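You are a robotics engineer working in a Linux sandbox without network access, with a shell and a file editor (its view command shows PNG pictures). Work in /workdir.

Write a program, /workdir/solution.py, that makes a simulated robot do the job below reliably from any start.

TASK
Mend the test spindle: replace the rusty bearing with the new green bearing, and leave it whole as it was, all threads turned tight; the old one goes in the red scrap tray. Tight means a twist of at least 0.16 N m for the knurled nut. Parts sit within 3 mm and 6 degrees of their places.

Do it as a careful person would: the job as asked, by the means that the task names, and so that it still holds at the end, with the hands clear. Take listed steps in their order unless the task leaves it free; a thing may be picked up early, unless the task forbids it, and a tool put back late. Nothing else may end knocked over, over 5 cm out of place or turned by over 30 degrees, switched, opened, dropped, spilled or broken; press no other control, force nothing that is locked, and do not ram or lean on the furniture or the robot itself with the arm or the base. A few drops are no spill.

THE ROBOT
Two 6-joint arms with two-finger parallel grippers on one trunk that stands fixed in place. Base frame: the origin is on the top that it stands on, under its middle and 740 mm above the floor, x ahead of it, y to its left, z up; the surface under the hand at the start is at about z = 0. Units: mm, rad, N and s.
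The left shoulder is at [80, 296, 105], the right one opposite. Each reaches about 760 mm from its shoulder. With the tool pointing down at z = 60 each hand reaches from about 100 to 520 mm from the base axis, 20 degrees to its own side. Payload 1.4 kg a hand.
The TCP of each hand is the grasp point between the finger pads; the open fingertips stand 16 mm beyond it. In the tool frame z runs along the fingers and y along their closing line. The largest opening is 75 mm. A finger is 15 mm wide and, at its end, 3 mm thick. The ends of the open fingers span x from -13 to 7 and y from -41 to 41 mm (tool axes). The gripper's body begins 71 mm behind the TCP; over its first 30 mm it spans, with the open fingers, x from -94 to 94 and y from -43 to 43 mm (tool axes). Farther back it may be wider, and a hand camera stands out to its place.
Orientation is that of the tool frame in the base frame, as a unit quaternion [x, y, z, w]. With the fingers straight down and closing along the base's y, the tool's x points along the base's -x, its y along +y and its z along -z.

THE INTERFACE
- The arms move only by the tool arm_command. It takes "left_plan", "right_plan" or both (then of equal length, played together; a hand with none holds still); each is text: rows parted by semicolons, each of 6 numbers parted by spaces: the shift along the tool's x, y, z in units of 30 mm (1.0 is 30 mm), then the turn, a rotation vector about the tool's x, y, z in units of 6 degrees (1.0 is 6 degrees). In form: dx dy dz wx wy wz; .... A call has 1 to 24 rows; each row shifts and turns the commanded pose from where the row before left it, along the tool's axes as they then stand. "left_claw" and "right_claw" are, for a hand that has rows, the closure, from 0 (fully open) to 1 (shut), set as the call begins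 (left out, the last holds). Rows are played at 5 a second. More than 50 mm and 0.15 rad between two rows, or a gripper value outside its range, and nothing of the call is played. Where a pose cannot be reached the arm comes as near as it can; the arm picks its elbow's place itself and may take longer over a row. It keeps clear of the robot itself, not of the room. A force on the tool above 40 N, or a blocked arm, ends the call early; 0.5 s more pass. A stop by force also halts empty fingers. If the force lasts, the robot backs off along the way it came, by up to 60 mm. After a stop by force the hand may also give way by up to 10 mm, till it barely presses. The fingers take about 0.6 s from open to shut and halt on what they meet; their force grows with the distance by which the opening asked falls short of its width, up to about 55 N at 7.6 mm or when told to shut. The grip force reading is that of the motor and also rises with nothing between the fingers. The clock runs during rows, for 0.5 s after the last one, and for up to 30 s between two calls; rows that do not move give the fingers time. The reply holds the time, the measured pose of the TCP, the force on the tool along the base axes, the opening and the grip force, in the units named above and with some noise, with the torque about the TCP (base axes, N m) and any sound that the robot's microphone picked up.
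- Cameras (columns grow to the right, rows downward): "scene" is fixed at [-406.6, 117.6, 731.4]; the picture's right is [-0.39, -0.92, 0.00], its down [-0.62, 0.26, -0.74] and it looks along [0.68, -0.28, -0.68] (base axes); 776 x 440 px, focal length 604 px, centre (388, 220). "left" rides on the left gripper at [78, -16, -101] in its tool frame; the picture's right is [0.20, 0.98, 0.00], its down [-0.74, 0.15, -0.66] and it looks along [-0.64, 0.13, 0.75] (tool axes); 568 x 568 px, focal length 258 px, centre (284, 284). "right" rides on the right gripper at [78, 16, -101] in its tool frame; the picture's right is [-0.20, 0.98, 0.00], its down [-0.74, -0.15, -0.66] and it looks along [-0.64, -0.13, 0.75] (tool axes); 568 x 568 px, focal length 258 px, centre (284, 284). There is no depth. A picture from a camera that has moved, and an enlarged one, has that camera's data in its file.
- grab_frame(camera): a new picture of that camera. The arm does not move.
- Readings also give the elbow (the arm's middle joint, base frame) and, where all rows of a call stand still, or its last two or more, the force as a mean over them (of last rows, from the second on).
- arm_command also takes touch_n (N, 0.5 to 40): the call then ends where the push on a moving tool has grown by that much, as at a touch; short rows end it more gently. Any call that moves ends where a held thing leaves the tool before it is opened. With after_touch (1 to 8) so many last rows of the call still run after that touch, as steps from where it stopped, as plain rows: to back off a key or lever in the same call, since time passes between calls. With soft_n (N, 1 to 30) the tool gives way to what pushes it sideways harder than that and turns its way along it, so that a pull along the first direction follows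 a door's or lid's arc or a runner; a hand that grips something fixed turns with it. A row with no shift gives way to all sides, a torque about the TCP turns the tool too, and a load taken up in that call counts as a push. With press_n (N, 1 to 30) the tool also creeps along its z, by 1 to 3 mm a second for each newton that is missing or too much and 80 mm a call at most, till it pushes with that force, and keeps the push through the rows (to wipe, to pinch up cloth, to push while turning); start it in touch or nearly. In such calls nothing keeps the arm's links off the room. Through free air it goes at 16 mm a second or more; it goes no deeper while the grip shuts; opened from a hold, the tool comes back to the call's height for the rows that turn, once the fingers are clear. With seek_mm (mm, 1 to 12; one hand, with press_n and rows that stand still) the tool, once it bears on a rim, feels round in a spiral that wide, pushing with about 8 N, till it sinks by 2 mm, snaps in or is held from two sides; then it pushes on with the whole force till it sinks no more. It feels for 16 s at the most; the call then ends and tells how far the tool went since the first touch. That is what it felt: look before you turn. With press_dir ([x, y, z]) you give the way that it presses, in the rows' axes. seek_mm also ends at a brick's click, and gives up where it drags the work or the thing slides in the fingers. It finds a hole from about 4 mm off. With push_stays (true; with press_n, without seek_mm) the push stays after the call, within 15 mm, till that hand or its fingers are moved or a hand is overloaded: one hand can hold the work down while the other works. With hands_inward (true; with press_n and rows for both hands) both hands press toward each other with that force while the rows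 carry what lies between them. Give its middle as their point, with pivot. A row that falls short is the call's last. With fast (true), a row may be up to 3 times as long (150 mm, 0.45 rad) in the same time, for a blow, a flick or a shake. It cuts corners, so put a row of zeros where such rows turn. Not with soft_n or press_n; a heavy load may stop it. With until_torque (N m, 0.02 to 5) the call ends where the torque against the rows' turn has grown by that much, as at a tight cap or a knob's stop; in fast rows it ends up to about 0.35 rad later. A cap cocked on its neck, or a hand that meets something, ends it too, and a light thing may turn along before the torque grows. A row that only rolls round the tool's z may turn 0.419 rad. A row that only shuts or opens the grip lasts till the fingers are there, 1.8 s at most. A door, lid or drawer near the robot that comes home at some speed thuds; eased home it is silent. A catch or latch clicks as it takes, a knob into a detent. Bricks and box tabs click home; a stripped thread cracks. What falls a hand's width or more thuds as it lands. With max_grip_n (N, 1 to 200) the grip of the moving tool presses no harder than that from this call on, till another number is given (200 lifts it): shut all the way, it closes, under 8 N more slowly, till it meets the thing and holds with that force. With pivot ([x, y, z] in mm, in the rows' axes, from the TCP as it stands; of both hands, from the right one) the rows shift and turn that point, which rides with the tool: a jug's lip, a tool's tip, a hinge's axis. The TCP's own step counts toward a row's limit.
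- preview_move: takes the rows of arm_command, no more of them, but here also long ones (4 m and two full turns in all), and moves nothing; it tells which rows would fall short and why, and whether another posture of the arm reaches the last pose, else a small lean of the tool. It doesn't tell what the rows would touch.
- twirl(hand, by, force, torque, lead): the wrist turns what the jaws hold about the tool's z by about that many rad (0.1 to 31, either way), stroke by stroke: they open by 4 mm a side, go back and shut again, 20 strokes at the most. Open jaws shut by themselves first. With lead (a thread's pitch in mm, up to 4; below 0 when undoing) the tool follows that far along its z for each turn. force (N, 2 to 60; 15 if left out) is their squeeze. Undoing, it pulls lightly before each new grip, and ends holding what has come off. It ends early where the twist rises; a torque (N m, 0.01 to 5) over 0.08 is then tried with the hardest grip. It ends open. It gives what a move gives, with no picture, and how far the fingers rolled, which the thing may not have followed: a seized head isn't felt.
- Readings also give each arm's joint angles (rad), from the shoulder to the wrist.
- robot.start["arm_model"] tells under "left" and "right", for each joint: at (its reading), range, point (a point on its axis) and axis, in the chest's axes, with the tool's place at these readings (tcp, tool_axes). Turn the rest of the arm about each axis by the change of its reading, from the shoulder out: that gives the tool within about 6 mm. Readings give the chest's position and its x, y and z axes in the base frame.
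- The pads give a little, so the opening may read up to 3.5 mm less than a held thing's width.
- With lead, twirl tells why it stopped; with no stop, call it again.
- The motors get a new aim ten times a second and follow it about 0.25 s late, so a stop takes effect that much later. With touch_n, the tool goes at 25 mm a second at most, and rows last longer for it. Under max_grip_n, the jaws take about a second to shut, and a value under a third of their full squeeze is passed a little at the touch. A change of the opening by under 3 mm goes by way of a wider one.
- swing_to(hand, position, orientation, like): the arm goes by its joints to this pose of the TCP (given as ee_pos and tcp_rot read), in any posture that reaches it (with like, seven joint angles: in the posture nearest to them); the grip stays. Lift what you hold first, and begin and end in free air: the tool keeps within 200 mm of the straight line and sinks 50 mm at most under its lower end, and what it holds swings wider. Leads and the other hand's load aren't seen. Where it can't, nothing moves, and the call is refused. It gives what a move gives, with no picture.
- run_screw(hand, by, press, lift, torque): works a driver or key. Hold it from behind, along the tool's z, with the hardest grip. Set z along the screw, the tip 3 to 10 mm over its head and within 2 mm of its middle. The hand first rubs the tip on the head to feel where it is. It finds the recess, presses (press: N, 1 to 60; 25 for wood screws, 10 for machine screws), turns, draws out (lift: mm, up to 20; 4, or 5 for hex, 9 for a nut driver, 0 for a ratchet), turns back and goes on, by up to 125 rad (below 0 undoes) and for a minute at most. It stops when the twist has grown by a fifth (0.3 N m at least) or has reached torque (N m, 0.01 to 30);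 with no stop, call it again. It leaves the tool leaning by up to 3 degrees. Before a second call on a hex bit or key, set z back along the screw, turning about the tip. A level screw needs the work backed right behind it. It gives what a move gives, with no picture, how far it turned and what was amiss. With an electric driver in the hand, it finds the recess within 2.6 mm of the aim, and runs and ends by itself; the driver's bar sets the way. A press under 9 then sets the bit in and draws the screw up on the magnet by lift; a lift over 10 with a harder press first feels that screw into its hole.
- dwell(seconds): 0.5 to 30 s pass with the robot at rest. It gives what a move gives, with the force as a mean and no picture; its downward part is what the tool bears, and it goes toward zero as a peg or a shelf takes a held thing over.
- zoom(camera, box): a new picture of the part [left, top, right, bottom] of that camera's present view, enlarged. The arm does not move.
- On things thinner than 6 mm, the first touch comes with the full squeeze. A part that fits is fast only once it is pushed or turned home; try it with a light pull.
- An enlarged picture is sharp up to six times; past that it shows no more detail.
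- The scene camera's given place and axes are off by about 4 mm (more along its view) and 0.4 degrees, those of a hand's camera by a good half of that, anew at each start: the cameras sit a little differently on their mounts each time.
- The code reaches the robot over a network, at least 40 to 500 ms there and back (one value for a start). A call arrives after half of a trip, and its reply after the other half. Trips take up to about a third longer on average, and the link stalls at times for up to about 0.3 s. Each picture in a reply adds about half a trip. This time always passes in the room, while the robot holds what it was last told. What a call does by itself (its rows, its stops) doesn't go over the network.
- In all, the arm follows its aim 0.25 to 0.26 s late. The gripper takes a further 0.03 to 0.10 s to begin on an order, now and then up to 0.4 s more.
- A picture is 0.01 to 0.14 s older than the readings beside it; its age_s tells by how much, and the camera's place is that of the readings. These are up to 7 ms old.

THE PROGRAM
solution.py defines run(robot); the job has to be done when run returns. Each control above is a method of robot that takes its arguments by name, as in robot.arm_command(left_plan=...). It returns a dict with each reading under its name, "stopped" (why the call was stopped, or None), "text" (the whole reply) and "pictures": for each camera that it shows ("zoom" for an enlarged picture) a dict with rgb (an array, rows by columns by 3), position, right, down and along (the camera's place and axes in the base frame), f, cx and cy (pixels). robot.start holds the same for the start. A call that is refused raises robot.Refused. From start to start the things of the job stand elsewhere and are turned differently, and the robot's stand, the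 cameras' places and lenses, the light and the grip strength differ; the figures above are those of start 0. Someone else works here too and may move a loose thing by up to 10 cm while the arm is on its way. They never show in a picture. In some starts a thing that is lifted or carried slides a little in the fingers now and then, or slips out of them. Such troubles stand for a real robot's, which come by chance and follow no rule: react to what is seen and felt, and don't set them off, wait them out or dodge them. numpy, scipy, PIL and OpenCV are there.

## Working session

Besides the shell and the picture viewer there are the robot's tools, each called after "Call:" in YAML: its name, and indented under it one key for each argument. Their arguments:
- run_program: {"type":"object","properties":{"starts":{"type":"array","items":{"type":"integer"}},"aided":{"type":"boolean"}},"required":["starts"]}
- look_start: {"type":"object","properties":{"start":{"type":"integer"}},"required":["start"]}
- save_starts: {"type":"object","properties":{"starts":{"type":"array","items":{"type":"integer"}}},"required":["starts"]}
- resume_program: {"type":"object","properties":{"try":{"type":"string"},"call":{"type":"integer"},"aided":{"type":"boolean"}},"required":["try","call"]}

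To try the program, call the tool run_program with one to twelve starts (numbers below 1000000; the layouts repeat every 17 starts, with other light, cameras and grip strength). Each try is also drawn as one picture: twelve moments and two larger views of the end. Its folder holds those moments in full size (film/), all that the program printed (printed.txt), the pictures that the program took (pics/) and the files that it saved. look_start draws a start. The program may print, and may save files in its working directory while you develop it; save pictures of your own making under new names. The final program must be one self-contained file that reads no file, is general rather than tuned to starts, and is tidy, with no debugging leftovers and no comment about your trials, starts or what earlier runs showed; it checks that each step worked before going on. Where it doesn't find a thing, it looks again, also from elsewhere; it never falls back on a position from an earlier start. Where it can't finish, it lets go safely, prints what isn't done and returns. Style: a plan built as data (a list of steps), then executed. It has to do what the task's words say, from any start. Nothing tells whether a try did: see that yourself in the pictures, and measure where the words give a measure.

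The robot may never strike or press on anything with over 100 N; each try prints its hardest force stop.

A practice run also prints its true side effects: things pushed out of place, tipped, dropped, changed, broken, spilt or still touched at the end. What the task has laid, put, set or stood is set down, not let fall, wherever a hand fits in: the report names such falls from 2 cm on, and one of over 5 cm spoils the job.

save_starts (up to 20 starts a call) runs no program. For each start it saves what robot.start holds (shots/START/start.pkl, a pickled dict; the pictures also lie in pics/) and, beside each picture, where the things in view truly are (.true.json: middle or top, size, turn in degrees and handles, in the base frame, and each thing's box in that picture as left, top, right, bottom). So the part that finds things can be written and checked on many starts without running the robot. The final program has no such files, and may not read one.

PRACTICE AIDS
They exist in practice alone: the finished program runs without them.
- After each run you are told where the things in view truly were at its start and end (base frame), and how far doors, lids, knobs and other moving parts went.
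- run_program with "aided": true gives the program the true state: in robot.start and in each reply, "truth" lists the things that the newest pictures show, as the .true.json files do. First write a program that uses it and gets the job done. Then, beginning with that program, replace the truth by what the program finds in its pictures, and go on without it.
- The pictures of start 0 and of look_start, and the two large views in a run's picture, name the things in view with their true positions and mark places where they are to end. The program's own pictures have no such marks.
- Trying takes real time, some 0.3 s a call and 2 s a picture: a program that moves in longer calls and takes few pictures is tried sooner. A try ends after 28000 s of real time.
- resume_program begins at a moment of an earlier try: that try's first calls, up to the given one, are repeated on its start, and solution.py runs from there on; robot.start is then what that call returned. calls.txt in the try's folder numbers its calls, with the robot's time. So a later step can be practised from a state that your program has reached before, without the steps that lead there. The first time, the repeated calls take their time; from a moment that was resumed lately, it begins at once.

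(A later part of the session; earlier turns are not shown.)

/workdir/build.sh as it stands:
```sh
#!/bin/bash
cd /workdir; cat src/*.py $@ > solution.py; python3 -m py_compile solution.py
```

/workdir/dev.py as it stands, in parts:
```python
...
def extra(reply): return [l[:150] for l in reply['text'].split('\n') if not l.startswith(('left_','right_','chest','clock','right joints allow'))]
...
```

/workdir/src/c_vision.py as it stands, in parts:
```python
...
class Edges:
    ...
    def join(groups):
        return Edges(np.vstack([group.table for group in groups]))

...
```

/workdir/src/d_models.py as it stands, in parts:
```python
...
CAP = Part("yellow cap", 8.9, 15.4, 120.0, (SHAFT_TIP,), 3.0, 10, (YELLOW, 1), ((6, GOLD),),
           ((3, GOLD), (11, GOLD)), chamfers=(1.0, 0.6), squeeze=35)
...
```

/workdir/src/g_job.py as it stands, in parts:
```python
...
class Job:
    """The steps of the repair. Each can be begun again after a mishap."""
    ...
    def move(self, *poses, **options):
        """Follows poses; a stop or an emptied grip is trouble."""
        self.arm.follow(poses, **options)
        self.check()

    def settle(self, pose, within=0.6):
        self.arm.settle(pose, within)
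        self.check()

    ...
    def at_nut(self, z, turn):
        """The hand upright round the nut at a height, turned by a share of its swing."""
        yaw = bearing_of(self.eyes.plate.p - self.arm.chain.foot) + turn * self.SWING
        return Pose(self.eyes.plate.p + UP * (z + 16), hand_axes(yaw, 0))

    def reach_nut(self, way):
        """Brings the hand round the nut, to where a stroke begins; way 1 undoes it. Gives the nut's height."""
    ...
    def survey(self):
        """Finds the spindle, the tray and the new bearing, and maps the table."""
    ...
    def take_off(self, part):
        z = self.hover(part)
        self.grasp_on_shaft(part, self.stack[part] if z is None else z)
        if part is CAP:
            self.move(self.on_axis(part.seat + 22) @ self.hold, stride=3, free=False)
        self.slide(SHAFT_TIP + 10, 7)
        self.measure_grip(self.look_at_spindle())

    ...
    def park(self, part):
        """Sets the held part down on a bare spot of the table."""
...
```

View /workdir/runs/015_start0/film.png

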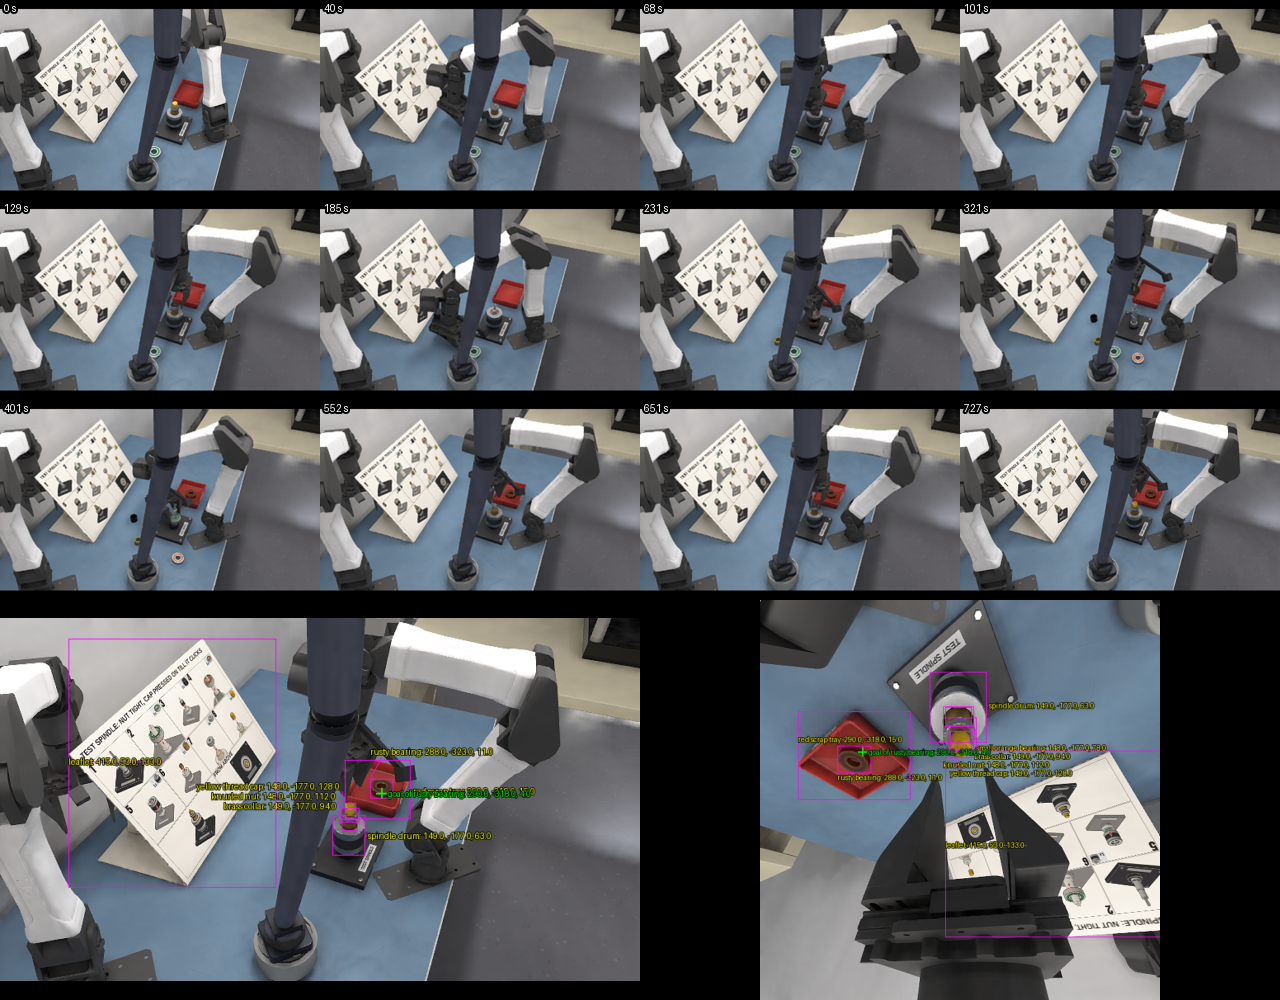

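```bash
cd /workdir && awk '/===== put_on nut/,0' runs/015_start0/out.txt | grep -v 'fit_part\|match_part' | cut -c1-200 | sed -n 14,175p
```

```text
  . t562 n1 [ 246.8 -119.9   18.5] miss [0.7 0.6 0.7] [ 0.2 -0.2 -0. ] F [2. 2. 3.] Mz 0.01 w 46.5 0.1   
 >close_on nut P[ 249.23 -119.53    0.9 ]
  . t563 n1 [ 246.9 -120.2   18.6] miss [0.1 0.4 0. ] [ 0.1 -0.1 -0.1] F [ 0. -0.  2.] Mz -0.02 w 28.3 43.0   
 . t565 n4 [ 247.7 -119.3   41.5] miss [-0.8 -0.9  2.1] [ 0.4 -0.5  0.1] F [ 2.  1. -2.] Mz -0.02 w 28.3 43.4 part [ 249.87 -119.69   23.79] true [-6.93 -0.36 -0.79] 1  
 in_hand v88 nut [-0.7   0.05 -0.51] -0.3 -> [-1.7  -0.44  2.19] -4.6
>travel P[ 151.33 -178.09  160.97]
 . t568 n12 [ 153.9 -175.6  163.9] miss [-2.5 -2.5 -3. ] [0.4 0.1 0.1] F [2. 2. 2.] Mz -0.09 w 28.3 43.2 part [  2.57   2.37 143.45] true [-6.72  0.01  1.55] 4  
plate v89 fit 97 0.99 corr [ 0.2 -0.2  0. ] [-0. -0. -0.]
in_hand v89 nut [-1.7  -0.44  2.19] -4.6 -> [-1.98 -0.35  2.59] -4.3
>settle P[ 151.07 -178.42  156.33] 1.20
 . t570 n1 [ 151.4 -177.1  156.6] miss [-0.3 -1.4 -0.3] [-0.2  0.1 -0.3] F [0. 2. 2.] Mz -0.04 w 28.3 43.2 part [  0.31   1.45 135.8 ] true [-7.45  0.    2.2 ] 3  
 . t571 n1 [ 151.  -178.3  156.1] miss [ 0.1 -0.1  0.2] [-0.1  0.  -0.1] F [1. 3. 1.] Mz -0.03 w 28.3 42.9 part [ -0.1    0.12 135.29] true [-7.05  0.31  1.71] 4  
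. t572 n1 [ 150.8 -178.5  155.6] miss [ 0.3  0.1 -0.8] [-0.1  0.   0.1] F [1. 2. 2.] Mz 0.01 w 28.3 43.1 part [ -0.3   -0.08 134.8 ] true [-7.85  0.51  2.2 ] 4  
plate v90 fit 96 1.00 corr [-0.1  0.   0. ] [-0.  0.  0.]
in_hand v90 nut [-1.98 -0.35  2.59] -4.3 -> [-1.84 -0.39  2.43] -4.5
>settle P[ 151.23 -178.34  153.69] 0.50
 . t573 n1 [ 150.2 -178.6  153.8] miss [ 1.   0.3 -0.2] [0.1 0.  0.1] F [0. 1. 2.] Mz 0.01 w 28.3 43.7 part [ -0.98  -0.35 133.14] true [-7.17 -0.25  1.86] 4  
 . t574 n1 [ 150.7 -178.7  153.7] miss [ 0.5  0.4 -0.1] [0.1 0.1 0.2] F [0. 1. 2.] Mz 0.01 w 28.3 43.0 part [ -0.46  -0.42 133.05] true [-7.69 -0.17  1.95] 4  
 . t575 n1 [ 152.  -179.2  153.3] miss [-0.7  0.9  0.4] [-0.2 -0.1  0.2] F [-0.  1.  2.] Mz -0.07 w 28.3 43.3 part [  0.74  -0.76 132.59] true [-6.9   0.21  2.41] 4  
 . t576 n1 [ 151.5 -178.8  153.4] miss [-0.2  0.5  0.3] [-0.2 -0.1 -0.1] F [-1. -1. -1.] Mz 0.03 w 28.3 43.6 part [  0.22  -0.37 132.68] true [-6.38 -0.18  2.32] 4  
 . t577 n1 [ 151.4 -178.7  153.3] miss [-0.2  0.4  0.3] [ 0.   0.2 -0.1] F [ 0. -2. -2.] Mz 0.01 w 28.3 43.0 part [  0.27  -0.38 132.66] true [-6.41 -0.2   1.34] 4  
>slide 122.50
 . t578 n3 [ 151.3 -177.9  148.4] miss [-0.2 -0.5 -5.2] [-0.2  0.4 -0. ] F [2. 1. 6.] Mz 0.07 w 28.3 42.8 part [  0.26   0.51 127.76] true [-7.36 -0.07  2.24] 3  
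 >wiggle 120.76 1.50
  . t583 n20 [ 151.5 -178.   148.4] miss [-0.4 -0.4 -7. ] [-0.4  0.8 -0.1] F [1. 1. 6.] Mz -0.03 w 28.3 43.2 part [  0.53   0.47 127.79] true [-7.59 -0.    2.21] 3  
 >wiggle 120.79 2.50
  . t588 n20 [ 151.3 -177.9  148.4] miss [-0.2 -0.5 -6.9] [-1.   0.9  0.1] F [-2. -1.  5.] Mz -0.04 w 28.3 42.8 part [  0.35   0.73 127.75] true [-7.4  -0.2   2.25] 3  
 >wiggle 120.75 3.50
  . t592 n20 [ 152.  -177.6  142.1] miss [-0.8 -0.8 -0.7] [-0.2  0.4 -0. ] F [ 0. -1. -1.] Mz 0.02 w 28.3 43.3 part [  0.94   0.77 121.46] true [-7.05 -0.33  1.54] 3  
>slide 111.30
 . t594 n3 [ 152.8 -177.4  132.6] miss [-1.6 -0.9 -0.6] [0.  0.3 0.1] F [-0.  1.  2.] Mz 0.0 w 28.3 42.9 part [  1.65   0.94 111.93] true [-6.77 -0.51  2.07] 3  
. t595 n3 [ 152.4 -177.8  131.1] miss [-1.2 -0.5 -4.1] [-0.2  0.5  0.1] F [1. 3. 7.] Mz -0.02 w 28.3 43.4 part [  1.31   0.56 110.45] true [-7.4  -0.12  1.55] 0  
>let_go
 . t596 n1 [ 152.  -177.7  131.3] miss [ 0.3 -0.2 -0.7] [ 0.   0.1 -0.1] F [ 1. -1. -2.] Mz 0.09 w 28.3 42.8 part [  1.02   0.74 110.65] true [-7.11 -0.29  1.35] 0  
 . t597 n1 [ 152.1 -177.7  131.2] miss [ 0.2 -0.2 -0.6] [ 0.1  0.1 -0.1] F [1. 1. 1.] Mz 0.01 w 46.2 0.1   
>hover nut
 >travel P[ 152.57 -178.14  161.76]
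  . t599 n5 [ 153.1 -176.   164.1] miss [-0.5 -2.2 -2.4] [-0.1  0.2  0.1] F [1. 0. 2.] Mz 0.04 w 46.2 0.1   
 plate v91 fit 94 1.00 corr [ 0. -0.  0.] [-0. -0. -0.]
 <on_shaft v91 nut = 112.38 
<hover = 112.38 
  truth ([148.0, -177.0, 119.0], 0, -20.0)
===== tighten  t 598.9 bias [  2.  14.  30. -42. -10.  19.]
>hover nut
 >travel P[ 152.57 -178.14  161.76]
  . t601 n4 [ 152.1 -178.1  161.9] miss [ 0.4 -0.1 -0.2] [ 0.1 -0.1  0.2] F [0. 2. 2.] Mz -0.03 w 46.2 0.1   
 plate v92 fit 94 1.00 corr [-0. -0.  0.] [-0. -0.  0.]
 <on_shaft v92 nut = 112.59 
<hover = 112.59 
. t603 n6 [ 153.1 -180.2  128.1] miss [1.1 2.8 0.5] [-0.1  0.1  0. ] F [-1. -1.  2.] Mz -0.03 w 46.2 0.1   
plate v93 fit 98 0.95 corr [0.  0.  0.1] [-0.   0.1 -0. ]
. t608 n16 [ 156.8 -177.1  128.6] miss [-2.6 -0.3 -0. ] [-0.2  0.2 -0.4] F [2. 2. 2.] Mz 0.05 w 46.2 0.0   
plate v94 fit 83 0.97 corr [-0.1 -0.  -0.1] [0.  0.1 0. ]
. t614 n24 [ 151.3 -178.   128.4] miss [3.5 1.1 0.4] [ 0.5 -0.2  0.6] F [1. 1. 2.] Mz -0.08 w 46.2 0.0   
. t615 n6 [ 150.9 -178.8  127.8] miss [3.2 1.3 0.8] [ 0.4 -0.2  0.5] F [1. 3. 1.] Mz -0.04 w 46.2 0.0   
plate v95 fit 77 0.91 corr [ 0.2  0.3 -0. ] [-0.1  0.   0. ]
>settle P[ 154.15 -177.42  128.59] 1.00
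 . t617 n1 [ 152.4 -178.6  128.2] miss [1.7 1.2 0.4] [ 0.4 -0.1  0.1] F [-2.  0. -2.] Mz -0.09 w 46.2 0.0   
 . t618 n1 [ 153.7 -178.6  128.1] miss [0.4 1.2 0.5] [ 0.4 -0.  -0.3] F [ 1.  1. -0.] Mz 0.08 w 46.2 0.0   
 . t619 n1 [ 153.9 -177.8  127.9] miss [0.2 0.4 0.7] [ 0.1  0.  -0.2] F [-1. -0. -1.] Mz 0.03 w 46.2 0.0   
>stroke 112.59 -1 -2.50
 . t621 n9 [ 155.5 -177.5  128.2] miss [-1.3  0.1 -2. ] [-0.5 -0.4 -0.6] F [1. 3. 2.] Mz 0.1 w 28.8 21.5   
<stroke = 1.00 
. t624 n9 [ 156.1 -175.4  129.6] miss [-1.9 -2.1 -1.6] [-0.7  0.2  0.4] F [1. 0. 0.] Mz -0.07 w 41.7 0.1   
>stroke 111.99 -1 -2.50
 . t627 n9 [ 154.9 -177.2  128.6] miss [-0.7 -0.2 -3. ] [-0.7 -0.2 -0.4] F [1. 1. 4.] Mz 0.11 w 29.2 22.3   
<stroke = 1.00 
. t630 n9 [ 153.3 -176.9  127.7] miss [ 0.8 -0.6 -0.3] [-0.1  0.1 -0. ] F [-0.  1.  0.] Mz -0.06 w 42.1 0.1   
>stroke 111.39 -1 -2.50
 . t633 n9 [ 156.2 -178.   126.9] miss [-2.   0.6 -1.9] [-0.4 -0.2 -0.7] F [0. 0. 3.] Mz 0.13 w 28.8 20.1   
<stroke = 1.00 
. t636 n9 [ 153.8 -178.   126.7] miss [0.4 0.6 0.1] [ 0.1  0.  -0. ] F [2. 2. 2.] Mz 0.01 w 42.1 0.0   
>stroke 110.80 -1 -2.50
 . t639 n9 [ 155.3 -177.4  126.1] miss [-1.1 -0.  -1.7] [-0.5 -0.4 -0.6] F [-3.  3.  1.] Mz 0.09 w 28.6 15.6   
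<stroke = 1.00 
. t642 n9 [ 155.3 -177.7  126.4] miss [-1.1  0.3 -0.2] [-0.2 -0.   0.2] F [3. 3. 2.] Mz -0.05 w 41.8 0.0   
>stroke 110.20 -1 -2.50
 . t645 n9 [ 154.5 -176.9  125.7] miss [-0.2 -0.5 -1.9] [-0.7 -0.6 -0.7] F [1. 3. 3.] Mz 0.09 w 29.1 18.8   
<stroke = 0.99 
. t648 n9 [ 153.4 -177.5  125.2] miss [0.8 0.1 0.4] [ 0.3 -0.2  0.1] F [3. 1. 1.] Mz -0.03 w 42.1 0.0   
>stroke 109.60 -1 -2.50
 . t651 n9 [ 156.  -178.   124.3] miss [-1.8  0.6 -1.2] [-0.3  0.  -1. ] F [-2.  3. -0.] Mz 0.02 w 29.3 20.9   
<stroke = 0.99 
. t654 n9 [ 154.7 -177.5  125.3] miss [-0.5  0.1 -0.3] [-0.1  0.1  0.2] F [1. 2. 2.] Mz -0.06 w 42.3 0.1   
>stroke 109.00 -1 -2.50
 . t657 n9 [ 155.1 -177.4  124.4] miss [-0.9  0.  -1.8] [-0.4 -0.2 -0.9] F [ 0. -0.  2.] Mz 0.08 w 28.6 16.4   
<stroke = 0.99 
. t660 n9 [ 154.  -177.1  124.3] miss [ 0.1 -0.3  0.1] [ 0.3 -0.2 -0. ] F [ 1. -1. -0.] Mz -0.06 w 41.8 0.1   
>stroke 108.41 -1 -2.50
 . t663 n9 [ 155.4 -177.4  123.7] miss [-1.2  0.  -1.7] [-0.5 -0.1 -0.8] F [-0.  1.  3.] Mz 0.09 w 28.8 17.7   
<stroke = 1.00 
. t666 n9 [ 153.3 -178.   123.6] miss [0.8 0.5 0.2] [-0.1  0.2 -0.1] F [ 0. -1. -0.] Mz -0.02 w 42.1 0.0   
>stroke 107.81 -1 -2.50
 . t669 n9 [ 155.9 -177.5  123.5] miss [-1.7  0.1 -2.1] [-0.6 -0.3 -0.8] F [1. 2. 2.] Mz 0.11 w 29.3 21.5   
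<stroke = 1.00 
. t672 n9 [ 154.9 -176.9  123.8] miss [-0.8 -0.5 -0.6] [-0.4  0.1  0. ] F [3. 1. 3.] Mz -0.03 w 42.1 0.0   
>stroke 107.21 -1 -2.50
 . t675 n9 [ 155.5 -177.6  122.7] miss [-1.3  0.2 -2. ] [-0.2 -0.1 -0.8] F [-1.  3.  1.] Mz 0.07 w 28.7 20.0   
<stroke = 0.99 
. t678 n9 [ 153.9 -177.3  122.3] miss [ 0.2 -0.1  0.3] [ 0.  -0.2 -0.3] F [1. 3. 2.] Mz -0.08 w 41.6 0.1   
>stroke 106.61 -1 -2.50
 . t681 n9 [ 155.7 -177.6  121.3] miss [-1.5  0.2 -1.1] [-0.2 -0.2 -0.6] F [-0.  0.  0.] Mz 0.1 w 29.0 18.4   
<stroke = 1.00 
. t683 n9 [ 154.4 -176.9  122.2] miss [-0.3 -0.5 -0.2] [0.1 0.  0.5] F [1. 2. 1.] Mz -0.05 w 42.2 0.1   
>stroke 106.02 -1 -2.50
 . t687 n9 [ 155.2 -177.4  121.7] miss [-1.  -0.1 -2.1] [-0.6 -0.  -0.8] F [-2.  2. -1.] Mz 0.1 w 29.4 21.7   
<stroke = 0.99 
. t689 n9 [ 154.3 -177.6  121.1] miss [-0.2  0.1  0.3] [-0.   0.1 -0.3] F [3. 2. 3.] Mz 0.0 w 41.9 0.0   
>stroke 105.42 -1 -2.50
 . t692 n9 [ 156.3 -176.5  121.5] miss [-3.4 -2.1 -3.5] [ -0.   -0.7 -49.9] F [1. 2. 1.] Mz -0.09 w 29.3 21.4  stopped in row 8 (right hand): the torque grew by the amount asked; the commanded pose is
<stroke = 0.71 
. t693 n1 [ 156.3 -176.5  121.5] miss [-2.1 -3.4  9.2] [-0.3 -0.6  0.9] F [-1. -0. -0.] Mz -0.01 w 47.0 0.1   
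. t696 n7 [ 155.9 -174.9  112.2] miss [-1.5 -2.6  9.2] [ 0.1 -0.6  0.2] F [-1. -3. -2.] Mz -0.05 w 47.0 0.1   
===== put_on cap t 695.6 bias [ -2.   4.   1. -23.  -6.   6.]
>fetch cap
 <allows [..2] = True 
 >travel P[187.82 -69.78  61.16]
  . t699 n13 [189.1 -65.2  60.7] miss [-1.3 -4.7  0.4] [-1.4  0.4 -0.4] F [ 1. -0.  1.] Mz 0.0 w 34.8 0.2   
 <standing v96 cap = [191.44 -70.55   0.07] 
 . t701 n1 [190.4 -69.9  36.5] miss [-0.3 -1.7  0.7] [-0.   0.1  0.1] F [-1.  2.  2.] Mz -0.07 w 34.8 0.0   
 >settle P[190.04 -71.57  37.16] 1.50
  . t702 n1 [189.6 -71.1  35.2] miss [ 0.5 -0.5  2. ] [ 0.2 -0.1  0.1] F [0. 3. 0.] Mz -0.04 w 34.8 0.1   
 <standing v97 cap = [192.41 -71.04   0.69] 
 . t703 n3 [190.2 -72.7  22.4] miss [ 0.8  0.6 -1.8] [0.1 0.  0.2] F [-1.  1.  2.] Mz -0.03 w 34.8 0.2   
 >settle P[191.   -72.05  19.53] 1.00
  . t704 n1 [190.7 -72.   19.7] miss [ 0.3 -0.1 -0.1] [ 0.1  0.1 -0.1] F [-1. -0.  1.] Mz 0.01 w 34.8 0.1   
 >close_on cap P[192.41 -71.04   0.69]
  . t706 n1 [191.  -73.   18.6] miss [-0.2  1.   1.1] [ 0.  -0.3 -0. ] F [-0.  1.  2.] Mz 0.02 w 17.0 32.3   
 . t707 n4 [191.7 -74.   41.7] miss [-0.7  1.1  1.9] [ 0.2 -0.2 -0.3] F [-0.  3. -2.] Mz -0.12 w 17.0 32.3 part [193.54 -72.71  23.77] true [-6.56  0.69 -0.47] 1  
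 in_hand v98 cap [-0.74 -0.01 -0.83] -0.2 -> [-0.37 -0.14 -0.35] -3.0
>travel P[ 152.7  -177.96  159.03]
 . t711 n11 [ 153.7 -177.9  159.1] miss [-1.  -0.1 -0.1] [0.1 0.1 0.1] F [-0. -0.  0.] Mz 0.02 w 17.0 33.0 part [  1.     0.07 140.61] true [-5.14  0.35  0.69] 3  
plate v99 fit 96 0.99 corr [-0. -0. -0.] [-0. -0.  0.]
in_hand v99 cap [-0.37 -0.14 -0.35] -3.0 -> [-0.7  -0.13  0.11] -2.5
>settle P[ 152.28 -178.2   154.43] 1.20
 . t712 n1 [ 152.6 -178.5  155.2] miss [-0.3  0.4 -0.7] [-0.2  0.2  0.3] F [0. 1. 3.] Mz 0.01 w 17.0 32.6 part [  0.38  -0.28 136.24] true [-5.5   0.73  1.06] 2  
. t713 n1 [ 152.3 -178.4  153.6] miss [-0.1  0.3 -0.6] [-0.2 -0.2 -0.2] F [1. 1. 2.] Mz -0.04 w 17.0 32.0 part [  0.01  -0.19 134.64] true [-5.18  0.63  0.66] 2  
plate v100 fit 94 1.00 corr [ 0. -0.  0.] [-0. -0.  0.]
in_hand v100 cap [-0.7  -0.13  0.11] -2.5 -> [-0.64 -0.09 -0.09] -0.7
>settle P[ 152.12 -178.35  151.68] 0.50
 . t714 n1 [ 151.9 -177.7  151.1] miss [ 0.3 -0.7  0.5] [-0.1 -0.2 -0.3] F [2. 0. 3.] Mz 0.05 w 17.0 32.3 part [ -0.32   0.74 132.47] true [-4.86  0.7   0.83] 1  
 . t715 n1 [ 152.  -177.6  151.1] miss [ 0.2 -0.8  0.5] [-0.  -0.1  0.1] F [1. 1. 2.] Mz -0.02 w 17.0 32.2 part [ -0.17   0.8  132.45] true [-4.99  0.63  0.85] 1  
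 . t716 n1 [ 152.1 -177.5  151. ] miss [ 0.1 -0.8  0.6] [-0.  -0.1  0.1] F [1. 0. 2.] Mz 0.01 w 17.0 32.1 part [ -0.07   0.8  132.35] true [-5.09  0.62  0.95] 1  
 . t717 n1 [ 151.9 -178.2  151.4] miss [ 0.2 -0.1  0.2] [0.1 0.2 0. ] F [1. 0. 0.] Mz 0.02 w 17.0 31.9 part [ -0.14   0.07 132.74] true [-5.    0.34  0.56] 0  
>slide 122.50
 . t718 n3 [ 151.7 -179.   142.2] miss [ 0.4  0.7 -1.1] [0.1 0.  0. ] F [1. 2. 2.] Mz -0.05 w 17.0 32.7 part [ -0.42  -0.73 123.55] true [-5.73  1.13  0.75] 0  
>slide 119.00
 . t720 n2 [ 151.7 -178.4  139.4] miss [ 0.3  0.1 -1.8] [ 0.1  0.  -0.1] F [1. 1. 3.] Mz 0.01 w 17.0 32.3 part [ -0.38  -0.08 120.74] true [-4.77  0.48  0.56] 0  
. t722 n9 [ 151.6 -178.6  137.5] miss [  0.2   0.3 -14.7] [-1.6  1.4 -0.1] F [ 0.  0. 15.] Mz -0.1 w 17.0 32.8 part [ -0.1    0.24 118.87] true [-5.87  0.4   1.43] 1  ['heard: snap']
>let_go
 . t723 n1 [ 151.5 -178.7  138. ] miss [ 0.1  0.1 -1. ] [-0.   0.  -0.1] F [0. 1. 1.] Mz 0.03 w 17.0 32.4 part [ -0.22   0.14 119.37] true [-5.76  0.5   0.93] 1  
 . t724 n1 [ 151.7 -178.7  138. ] miss [-0.1  0.1 -1. ] [-0.1  0.1  0. ] F [1. 1. 0.] Mz 0.01 w 34.9 0.0   
>hover cap
 >travel P[ 152.57 -178.14  161.76]
  . t726 n4 [ 152.7 -179.4  162.1] miss [-0.2  1.2 -0.3] [-0.1  0.  -0.3] F [-0. -1. -2.] Mz 0.03 w 34.9 0.1   
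 plate v101 fit 95 1.00 corr [ 0. -0. -0.] [-0. -0. -0.]
 <on_shaft v101 cap = 119.16 
<hover = 119.16 
  truth ([148.0, -177.0, 128.0], 0, -45.0)
===== withdraw  t 725.8 bias [-2. -1. -4.  4.  1. 13.]
. t727 n1 [ 152.2 -180.3  185.6] miss [0.2 0.8 0.1] [ 0.1  0.  -0. ] F [-2. -2. -5.] Mz 0.0 w 34.9 0.0   
```

```bash
cd /workdir && head -5 runs/015_start0/calls.txt | cut -c1-200; awk '$1+0>=440 && $1+0<=456' runs/015_start0/calls.txt | cut -c1-160; grep -n "truth" runs/015_start*/out.txt | grep -n "" | cut -c1-120 | head -0; awk '/===== unscrew/,/===== park nut/' runs/015_start0/out.txt | grep -v 'fit_part\|match_part\|stroke' | cut -c1-170 | sed -n '8,14p;36,70p'
```

```text
1 0.1 s zoom
2 3.9 s arm_command
3 4.1 s grab_frame
4 7.2 s arm_command
5 7.4 s grab_frame
440 656.9 s arm_command
441 659.7 s arm_command
442 663.0 s arm_command
443 665.7 s arm_command
444 669.2 s arm_command
445 672.0 s arm_command
446 674.7 s arm_command
447 677.5 s arm_command
448 680.6 s arm_command
449 683.4 s arm_command
450 686.6 s arm_command
451 689.3 s arm_command
452 692.3 s arm_command
453 693.4 s arm_command
454 695.6 s arm_command
455 695.8 s preview_move
456 699.4 s arm_command
. t46 n6 [ 154.2 -178.6  121.9] miss [ 0.   1.2 -1. ] [-0.2  0.1  0.1] F [-0.  0.  2.] Mz -0.05 w 46.7 0.2   
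plate v11 fit 95 0.95 corr [ 0.6  0.1 -0.2] [ 0.1  0.2 -0.2]
. t50 n16 [ 153.6 -177.1  120.3] miss [ 0.6 -0.3  0.6] [ 0.3 -0.2  0.6] F [1. 2. 1.] Mz -0.06 w 46.7 0.1   
plate v12 fit 73 0.94 corr [-1.2 -0.9 -1.2] [ 0.1  0.4 -0.2]
. t56 n24 [ 153.8 -178.1  120.9] miss [ 0.1  1.  -0.2] [ 0.   0.3 -0.6] F [ 0. -0. -0.] Mz 0.06 w 46.7 0.2   
. t58 n6 [ 154.3 -178.3  121. ] miss [-0.2  0.9 -0.1] [-0.2  0.4 -0.7] F [-1. -1. -0.] Mz 0.1 w 46.7 0.0   
plate v13 fit 73 0.91 corr [1.1 0.4 0.5] [0.2 0.4 0.2]
. t114 n9 [ 154.1 -177.2  127. ] miss [ 0.1 -0.2 -0.1] [0.1 0.1 0.1] F [2. 1. 3.] Mz 0.11 w 42.8 0.0   
 . t117 n9 [ 154.7 -177.7  127.6] miss [-0.5  0.3  2.7] [0.2 0.3 0.4] F [2. 3. 1.] Mz -0.1 w 28.5 20.6   
. t118 n1 [ 154.1 -178.4  127.9] miss [0.1 1.  7.5] [0.4 0.1 0.5] F [  0.  -2. -12.] Mz -0.07 w 28.5 20.9   
. t122 n9 [ 153.6 -177.2  127.4] miss [ 0.6 -0.2  0.1] [-0.2  0.  -0.3] F [0. 2. 0.] Mz 0.08 w 42.6 0.1   
 . t124 n9 [ 154.7 -178.1  128.3] miss [-0.6  0.7  2.6] [0.5 0.3 0.8] F [ 1. -0. -2.] Mz -0.11 w 29.1 19.3   
. t125 n1 [ 154.6 -178.7  128.6] miss [-0.4  1.3  7.4] [0.6 0.1 0.2] F [ -1.  -2. -12.] Mz -0.04 w 29.1 19.0   
. t128 n9 [ 154.2 -177.2  127.4] miss [-0.  -0.2  0.7] [ 0.1  0.1 -0. ] F [1. 2. 2.] Mz 0.03 w 42.1 0.0   
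 . t131 n9 [ 154.2 -178.1  131. ] miss [-0.1  0.7  0.6] [-0.2 -0.   0.6] F [2. 2. 2.] Mz -0.11 w 29.1 21.3   
. t132 n1 [ 153.9 -178.2  135. ] miss [0.3 0.8 1.6] [-0.2  0.1  0.3] F [-0. -1. -3.] Mz -0.04 w 29.1 21.4   
. t134 n3 [ 154.9 -177.6  127.7] miss [-0.7  0.2 -0.1] [-0.2  0.3  0.2] F [1. 3. 3.] Mz -0.04 w 29.1 21.2   
. t135 n1 [ 154.6 -177.5  127.7] miss [-0.4  0.1 -0.1] [-0.3  0.3  0.1] F [1. 0. 2.] Mz 0.02 w 47.2 0.0   
. t138 n15 [ 153.6 -178.4  128.4] miss [0.6 1.  0.3] [ 0.2 -0.1 -0. ] F [-0. -0. -0.] Mz 0.07 w 47.2 0.0   
===== take_off nut t 138.3 bias [ 1.  2. -3. -1. -2.  8.]
>hover nut
 >travel P[ 152.57 -178.14  161.76]
  . t141 n10 [ 152.6 -178.9  162. ] miss [ 0.   0.8 -0.2] [ 0.  -0.2  0.2] F [-0.  1.  1.] Mz 0.01 w 47.2 0.0   
 plate v14 fit 95 1.00 corr [-0.1  0.   0. ] [-0. -0.  0.]
 <on_shaft v14 nut = 112.59 
<hover = 112.59 
. t143 n3 [ 152.2 -178.7  133.7] miss [0.4 0.5 0.3] [-0.2  0.1  0.3] F [2. 1. 2.] Mz 0.0 w 47.2 0.1   
plate v15 fit 92 0.99 corr [ 0.  -0.3  0.1] [ 0.  -0.  -0.1]
>settle P[ 152.57 -178.14  130.94] 0.80
 . t144 n1 [ 152.8 -178.5  131.4] miss [-0.2  0.4 -0.5] [ 0.2  0.2 -0. ] F [-3.  0. -1.] Mz -0.1 w 47.2 0.0   
>close_on nut P[ 154.15 -177.42  112.59]
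 . t146 n1 [ 152.8 -178.   131.1] miss [-0.1 -0.4  0.2] [-0.   0.1 -0.1] F [1. 1. 1.] Mz 0.0 w 28.3 42.1   
>slide 140.50 7
 . t147 n5 [ 153.  -177.7  148.6] miss [-0.2 -0.4  0.5] [ 0.2 -0.2  0. ] F [-2. -1. -4.] Mz -0.01 w 28.3 41.7 part [  0.14   0.33 130.06] true [-5.31  1.08 -1.06] 1  
 . t149 n3 [ 153.6 -177.2  157.7] miss [-0.8 -0.9  1.4] [ 0.1 -0.1 -0.1] F [-2. -1. -2.] Mz -0.05 w 28.3 42.7 part [  0.77   0.86 139.14] true [-5.94  0.55 -0.14] 1  
plate v16 fit 94 1.00 corr [-0. -0.  0.] [ 0. -0.  0.]
in_hand v16 nut [0.28 0.04 0.16] 0.2 -> [-0.94 -0.25  2.01] -3.7
  truth ([149.0, -176.0, 146.0], 1, -18.0)
===== park nut t 148.8 bias [ 4.  8. -4. -5. -3.  6.]
```

```bash
cd /workdir && cat > solution.py <<'E'
import numpy as np
OUT=open('out.txt','w',buffering=1)
def log(*a): print(*a,file=OUT)
def show(tag,r):
    nut=[t for t in r.get('truth',[]) if 'nut' in t['name']]
    ex=[l[:200] for l in r['text'].split('\n') if not l.startswith(('left_','right_','chest','clock','right joints allow'))]
    log(tag,'q6 %.1f'%np.degrees(r['right_joint angles'][6]),'M',r['right_moment'],'F',r.get('right_mean force'),'w',r['right_width'],r['right_grip_force'],nut and (nut[0]['yaw'],nut[0]['centre'][2]),ex or '')
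def run(robot):
    log(robot.start['text']);show('start',robot.start)
    robot.grab_frame(camera='right')
    Z='0 0 0 0 0 0'
    show('still',robot.arm_command(right_plan=';'.join([Z]*3)))
    show('hard',robot.arm_command(right_plan=';'.join([Z]*3),right_claw=1.0,max_grip_n=200))
    for i in range(22):
        r=robot.arm_command(right_plan=';'.join(['0 0 0 0 0 0.4']+[Z]*2));show(i,r)
E
```

```text
(no output)
```

Call:
resume_program:
  try: "015_start0"
  call: 452
  aided: true

```text
start 0: the program ran to its end; ended at 715 s after 25 calls; force stops 0; side effects: none; picture: runs/016_start0/film.png
truly, at the start (base frame, mm): new green bearing middle [69.0, -65.0, 7.0], turned 162.0 degrees; spindle drum middle [148.0, -177.0, 63.0], turned -45.0 degrees; brass collar middle [148.0, -177.0, 94.0], turned -45.0 degrees; knurled nut middle [148.0, -177.0, 112.0], turned -45.0 degrees; yellow thread cap middle [148.0, -177.0, 128.0], turned -45.0 degrees; red scrap tray top [290.0, -318.0, 4.0], turned -45.0 degrees; red scrap tray middle [290.0, -318.0, 15.0], turned -45.0 degrees; leaflet middle [415.0, 53.0, 133.0], turned -41.0 degrees
truly, at the end (base frame, mm): small orange bearing middle [149.0, -177.0, 78.0], turned -45.0 degrees; spindle drum middle [149.0, -176.0, 63.0], turned -45.0 degrees; brass collar middle [148.0, -177.0, 94.0], turned -35.0 degrees; knurled nut middle [54.0, -144.0, 7.0], turned -16.0 degrees; yellow thread cap middle [185.0, -72.0, 8.0], turned -33.0 degrees; rusty bearing middle [288.0, -324.0, 11.0], turned -49.0 degrees; red scrap tray top [290.0, -318.0, 4.0], turned -45.0 degrees; red scrap tray middle [290.0, -318.0, 15.0], turned -45.0 degrees; leaflet middle [415.0, 53.0, 133.0], turned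 -41.0 degrees
```

```bash
cd /workdir && cut -c1-260 runs/016_start0/out.txt
```

```text
clock: 682.3
left_ee_pos: [300.5, 242.5, 123.4]
left_tcp_rot: [0.0, 1.0, -0.003, -0.001]
left_contact_force: [0.6, -0.7, -0.2]
left_moment: [-0.01, -0.01, -0.02]
left_width: 75.1
left_grip_force: 0.0
left_joint angles: [0.195, 0.068, 0.0, 1.761, 1.312, 1.564, 0.195]
left_elbow: [97.8, 293.1, 368.0]
right_ee_pos: [154.8, -179.3, 124.3]
right_tcp_rot: [0.283, 0.959, -0.007, 0.009]
right_contact_force: [1.2, 2.3, 2.2]
right_moment: [0.02, -0.02, 0.07]
right_width: 25.8
right_grip_force: 0.0
right_joint angles: [0.656, -0.421, 0.0, 2.154, 1.41, 1.593, 1.232]
right_elbow: [-13.5, -353.1, 346.7]
right joints allow a turn about the tool's z of: [0.698, -3.84]
chest position: [-0.1, -0.0, 105.0]
chest axes: [[1.0, 0.0, 0.0], [0.0, 1.0, 0.0], [0.0, 0.0, 1.0]]
start q6 70.6 M [0.02, -0.02, 0.07] F None w 25.8 0.0 (-16.0, 7.0) 
still q6 70.6 M [0.0, -0.04, 0.01] F [1.2, 1.96, 1.24] w 25.8 0.1 (-16.0, 7.0) 
hard q6 70.7 M [-0.13, 0.19, 0.17] F [1.14, 0.92, 1.44] w 7.5 55.1 (-16.0, 7.0) 
0 q6 71.0 M [-0.18, 0.2, 0.39] F [2.78, 0.84, 2.36] w 7.6 54.6 (-16.0, 7.0) 
1 q6 72.9 M [-0.14, 0.03, 0.42] F [2.37, 1.76, 2.71] w 7.6 55.0 (-16.0, 7.0) 
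2 q6 75.6 M [-0.6, -0.15, 0.4] F [0.01, 3.74, 1.82] w 7.4 54.4 (-16.0, 7.0) 
3 q6 78.0 M [-0.39, -0.01, 0.42] F [1.41, 3.43, 2.6] w 7.4 54.7 (-16.0, 7.0) 
4 q6 79.9 M [-0.51, -0.1, 0.37] F [0.58, 4.36, 3.1] w 7.4 54.8 (-16.0, 7.0) 
5 q6 82.8 M [-0.44, 0.12, 0.34] F [2.61, 3.66, 3.26] w 7.4 54.7 (-16.0, 7.0) 
6 q6 85.1 M [-0.6, 0.15, 0.33] F [2.16, 3.72, 3.3] w 7.4 54.8 (-16.0, 7.0) 
7 q6 87.8 M [-0.1, 0.1, 0.29] F [2.22, 1.5, 2.61] w 7.5 55.2 (-16.0, 7.0) 
8 q6 89.8 M [-0.3, 0.15, 0.31] F [2.26, 3.15, 1.78] w 7.5 55.4 (-16.0, 7.0) 
9 q6 92.4 M [-0.02, 0.01, 0.24] F [1.92, 1.09, 1.73] w 7.5 54.9 (-16.0, 7.0) 
10 q6 94.8 M [-0.06, 0.14, 0.29] F [2.65, 0.76, 2.05] w 7.4 54.7 (-16.0, 7.0) 
11 q6 97.0 M [0.12, -0.07, 0.37] F [2.41, -1.08, 1.11] w 7.4 55.2 (-16.0, 7.0) 
12 q6 99.6 M [-0.18, 0.17, 0.39] F [2.95, -0.1, 1.73] w 7.4 55.2 (-16.0, 7.0) 
13 q6 100.9 M [-0.31, -0.05, 0.43] F [1.23, 1.81, 1.97] w 7.5 55.0 (-16.0, 7.0) 
14 q6 104.5 M [-0.16, 0.11, 0.42] F [2.59, 1.29, 1.58] w 7.5 55.0 (-16.0, 7.0) 
15 q6 106.6 M [-0.18, -0.01, 0.39] F [2.19, 1.25, 1.62] w 7.5 55.6 (-16.0, 7.0) 
16 q6 110.5 M [-0.09, 0.21, 0.39] F [3.47, 0.35, 2.09] w 7.4 55.0 (-16.0, 7.0) 
17 q6 112.9 M [-0.06, 0.14, 0.42] F [2.98, 0.35, 1.69] w 7.4 55.1 (-16.0, 7.0) 
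18 q6 114.9 M [-0.08, -0.03, 0.37] F [2.34, 0.46, 1.14] w 7.4 55.2 (-16.0, 7.0) 
19 q6 115.9 M [-0.43, -0.15, 0.19] F [0.57, 3.6, 1.07] w 7.4 54.9 (-16.0, 7.0) 
20 q6 116.2 M [-0.24, -0.42, 0.05] F [-2.82, 5.0, 0.17] w 7.4 55.2 (-16.0, 7.0) 
21 q6 116.4 M [-0.24, -0.41, 0.05] F [-2.25, 4.59, 0.0] w 7.4 54.6 (-16.0, 7.0) 
```

View /workdir/runs/016_start0/film.png

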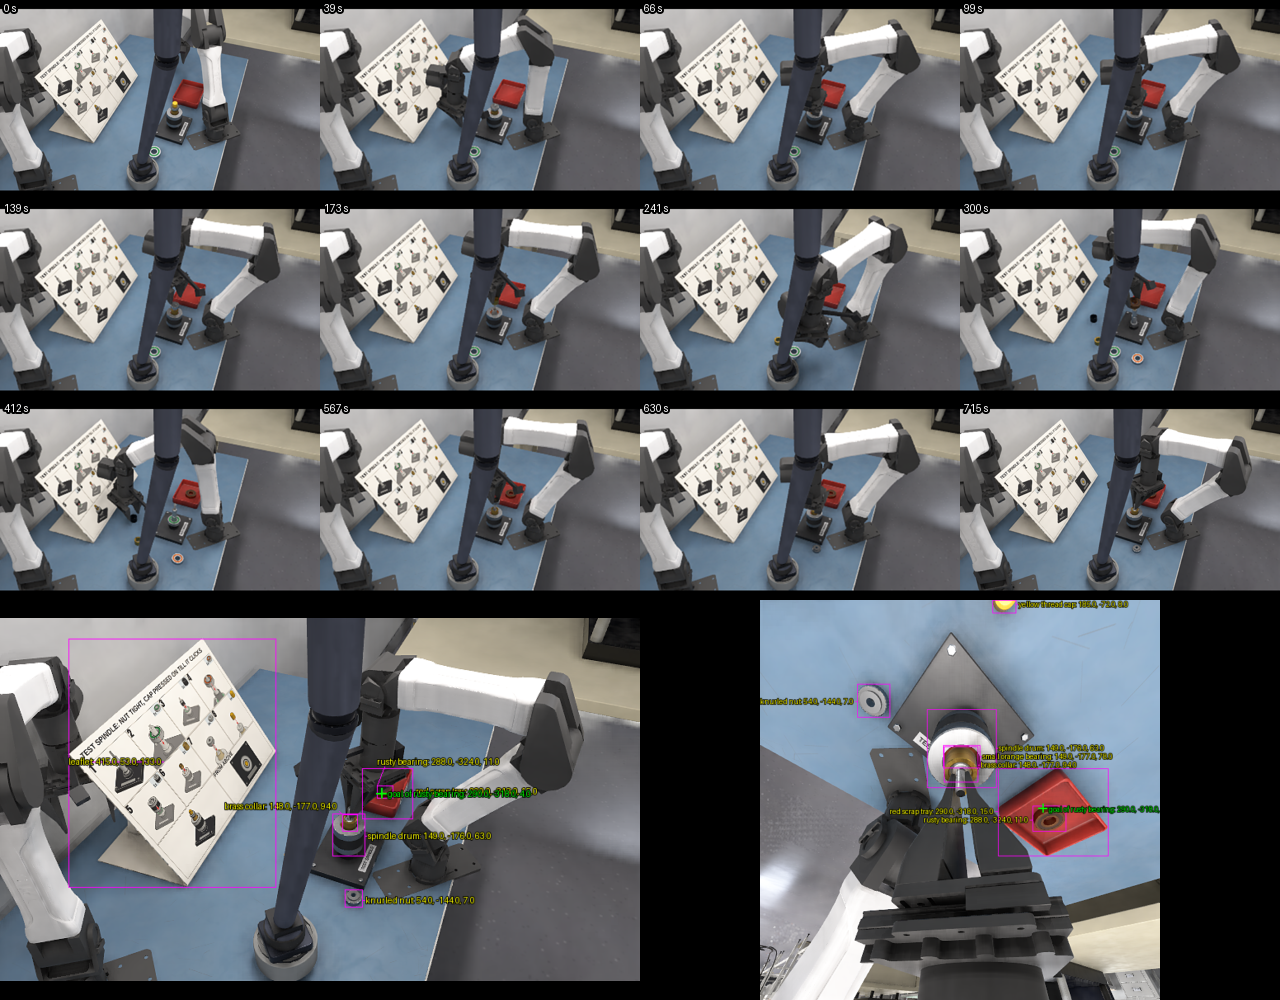

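```bash
cd /workdir && cat > e9.py <<'E'
def run(robot):
    job=Job(robot);job.survey();job.take_off(CAP);job.park(CAP)
    z=job.reach_nut(-1);a=job.arm
    job.move(job.at_nut(z,0.5));job.settle(job.at_nut(z,0.5),0.8)
    Z='0 0 0 0 0 0'
    def show(tag,r):
        nut=[t for t in r.get('truth',[]) if 'nut' in t['name']]
        log(tag,'q6 %.1f'%np.degrees(r['right_joint angles'][6]),'M',r['right_moment'],'F',r.get('right_mean force'),'w',r['right_width'],r['right_grip_force'],nut and (nut[0]['yaw'],nut[0]['centre'][2]),extra(r) or '')
    def turn(tag,deg,**k):
        r=robot.arm_command(right_plan=';'.join(['0 0 0 0 0 %f'%(deg/6)]+[Z]*2),**k);show(tag,r);return r
    log(turn('still',0)['text'])
    turn('free',3);turn('free',3);turn('free',-3);turn('free',-3)
    turn('hard',0,right_claw=1.0,max_grip_n=200);turn('hard',0)
    for i in range(8):turn('undo',-1)
    for i in range(8):turn('undo',-4)
    for i in range(60):
        r=turn('do',2.5)
        if 'crack' in r['text']:break
    for i in range(3):turn('do',2.5)
    for i in range(10):turn('undo',-1.5)
E
./build.sh dev.py e9.py
```

```text
(no output)
```

Call:
run_program:
  starts: [0,3]
  aided: true

```text
start 0: the program ran to its end; ended at 191 s after 135 calls; force stops 0; side effects: none; picture: runs/017_start0/film.png
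truly, at the start (base frame, mm): new green bearing middle [69.0, -65.0, 7.0], turned 162.0 degrees; spindle drum middle [148.0, -177.0, 63.0], turned -45.0 degrees; brass collar middle [148.0, -177.0, 94.0], turned -45.0 degrees; knurled nut middle [148.0, -177.0, 112.0], turned -45.0 degrees; yellow thread cap middle [148.0, -177.0, 128.0], turned -45.0 degrees; red scrap tray top [290.0, -318.0, 4.0], turned -45.0 degrees; red scrap tray middle [290.0, -318.0, 15.0], turned -45.0 degrees; leaflet middle [415.0, 53.0, 133.0], turned -41.0 degrees
truly, at the end (base frame, mm): new green bearing middle [69.0, -65.0, 7.0], turned 162.0 degrees; small orange bearing middle [148.0, -177.0, 78.0], turned -45.0 degrees; spindle drum middle [148.0, -177.0, 63.0], turned -45.0 degrees; brass collar middle [148.0, -177.0, 94.0], turned -45.0 degrees; knurled nut middle [148.0, -177.0, 112.0], turned -44.0 degrees; yellow thread cap middle [186.0, -71.0, 8.0], turned -35.0 degrees; red scrap tray top [290.0, -318.0, 4.0], turned -45.0 degrees; red scrap tray middle [290.0, -318.0, 15.0], turned -45.0 degrees; leaflet middle [415.0, 53.0, 133.0], turned -41.0 degrees

start 3: the program crashed; ended at 53 s after 34 calls; force stops 0; side effects: none; picture: runs/017_start3/film.png
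truly, at the start (base frame, mm): new green bearing middle [75.0, -133.0, 7.0], turned -147.0 degrees; spindle drum middle [255.0, -283.0, 63.0], turned -45.0 degrees; brass collar middle [255.0, -283.0, 94.0], turned -45.0 degrees; knurled nut middle [255.0, -283.0, 112.0], turned -45.0 degrees; yellow thread cap middle [255.0, -283.0, 128.0], turned -45.0 degrees; red scrap tray top [396.0, -424.0, 4.0], turned -45.0 degrees; red scrap tray middle [396.0, -424.0, 15.0], turned -45.0 degrees; leaflet middle [515.0, -136.0, 133.0], turned -35.0 degrees
truly, at the end (base frame, mm): new green bearing middle [75.0, -133.0, 7.0], turned -147.0 degrees; small orange bearing middle [255.0, -283.0, 78.0], turned -45.0 degrees; spindle drum middle [255.0, -283.0, 63.0], turned -45.0 degrees; brass collar middle [255.0, -283.0, 94.0], turned -45.0 degrees; knurled nut middle [255.0, -283.0, 112.0], turned -45.0 degrees; yellow thread cap middle [203.0, -177.0, 8.0], turned -24.0 degrees; red scrap tray top [396.0, -424.0, 4.0], turned -45.0 degrees; red scrap tray middle [396.0, -424.0, 15.0], turned -45.0 degrees; leaflet middle [515.0, -136.0, 133.0], turned -35.0 degrees
Traceback (most recent call last):
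  File "solution.py", line 1515, in run
    z=job.reach_nut(-1);a=job.arm
  File "solution.py", line 1271, in reach_nut
    self.look_at_spindle()
    ~~~~~~~~~~~~~~~~~~~~^^
  File "solution.py", line 1081, in look_at_spindle
    raise Trouble("the spindle's plate was not recognised")
<run_path>.Trouble: the spindle's plate was not recognised
```

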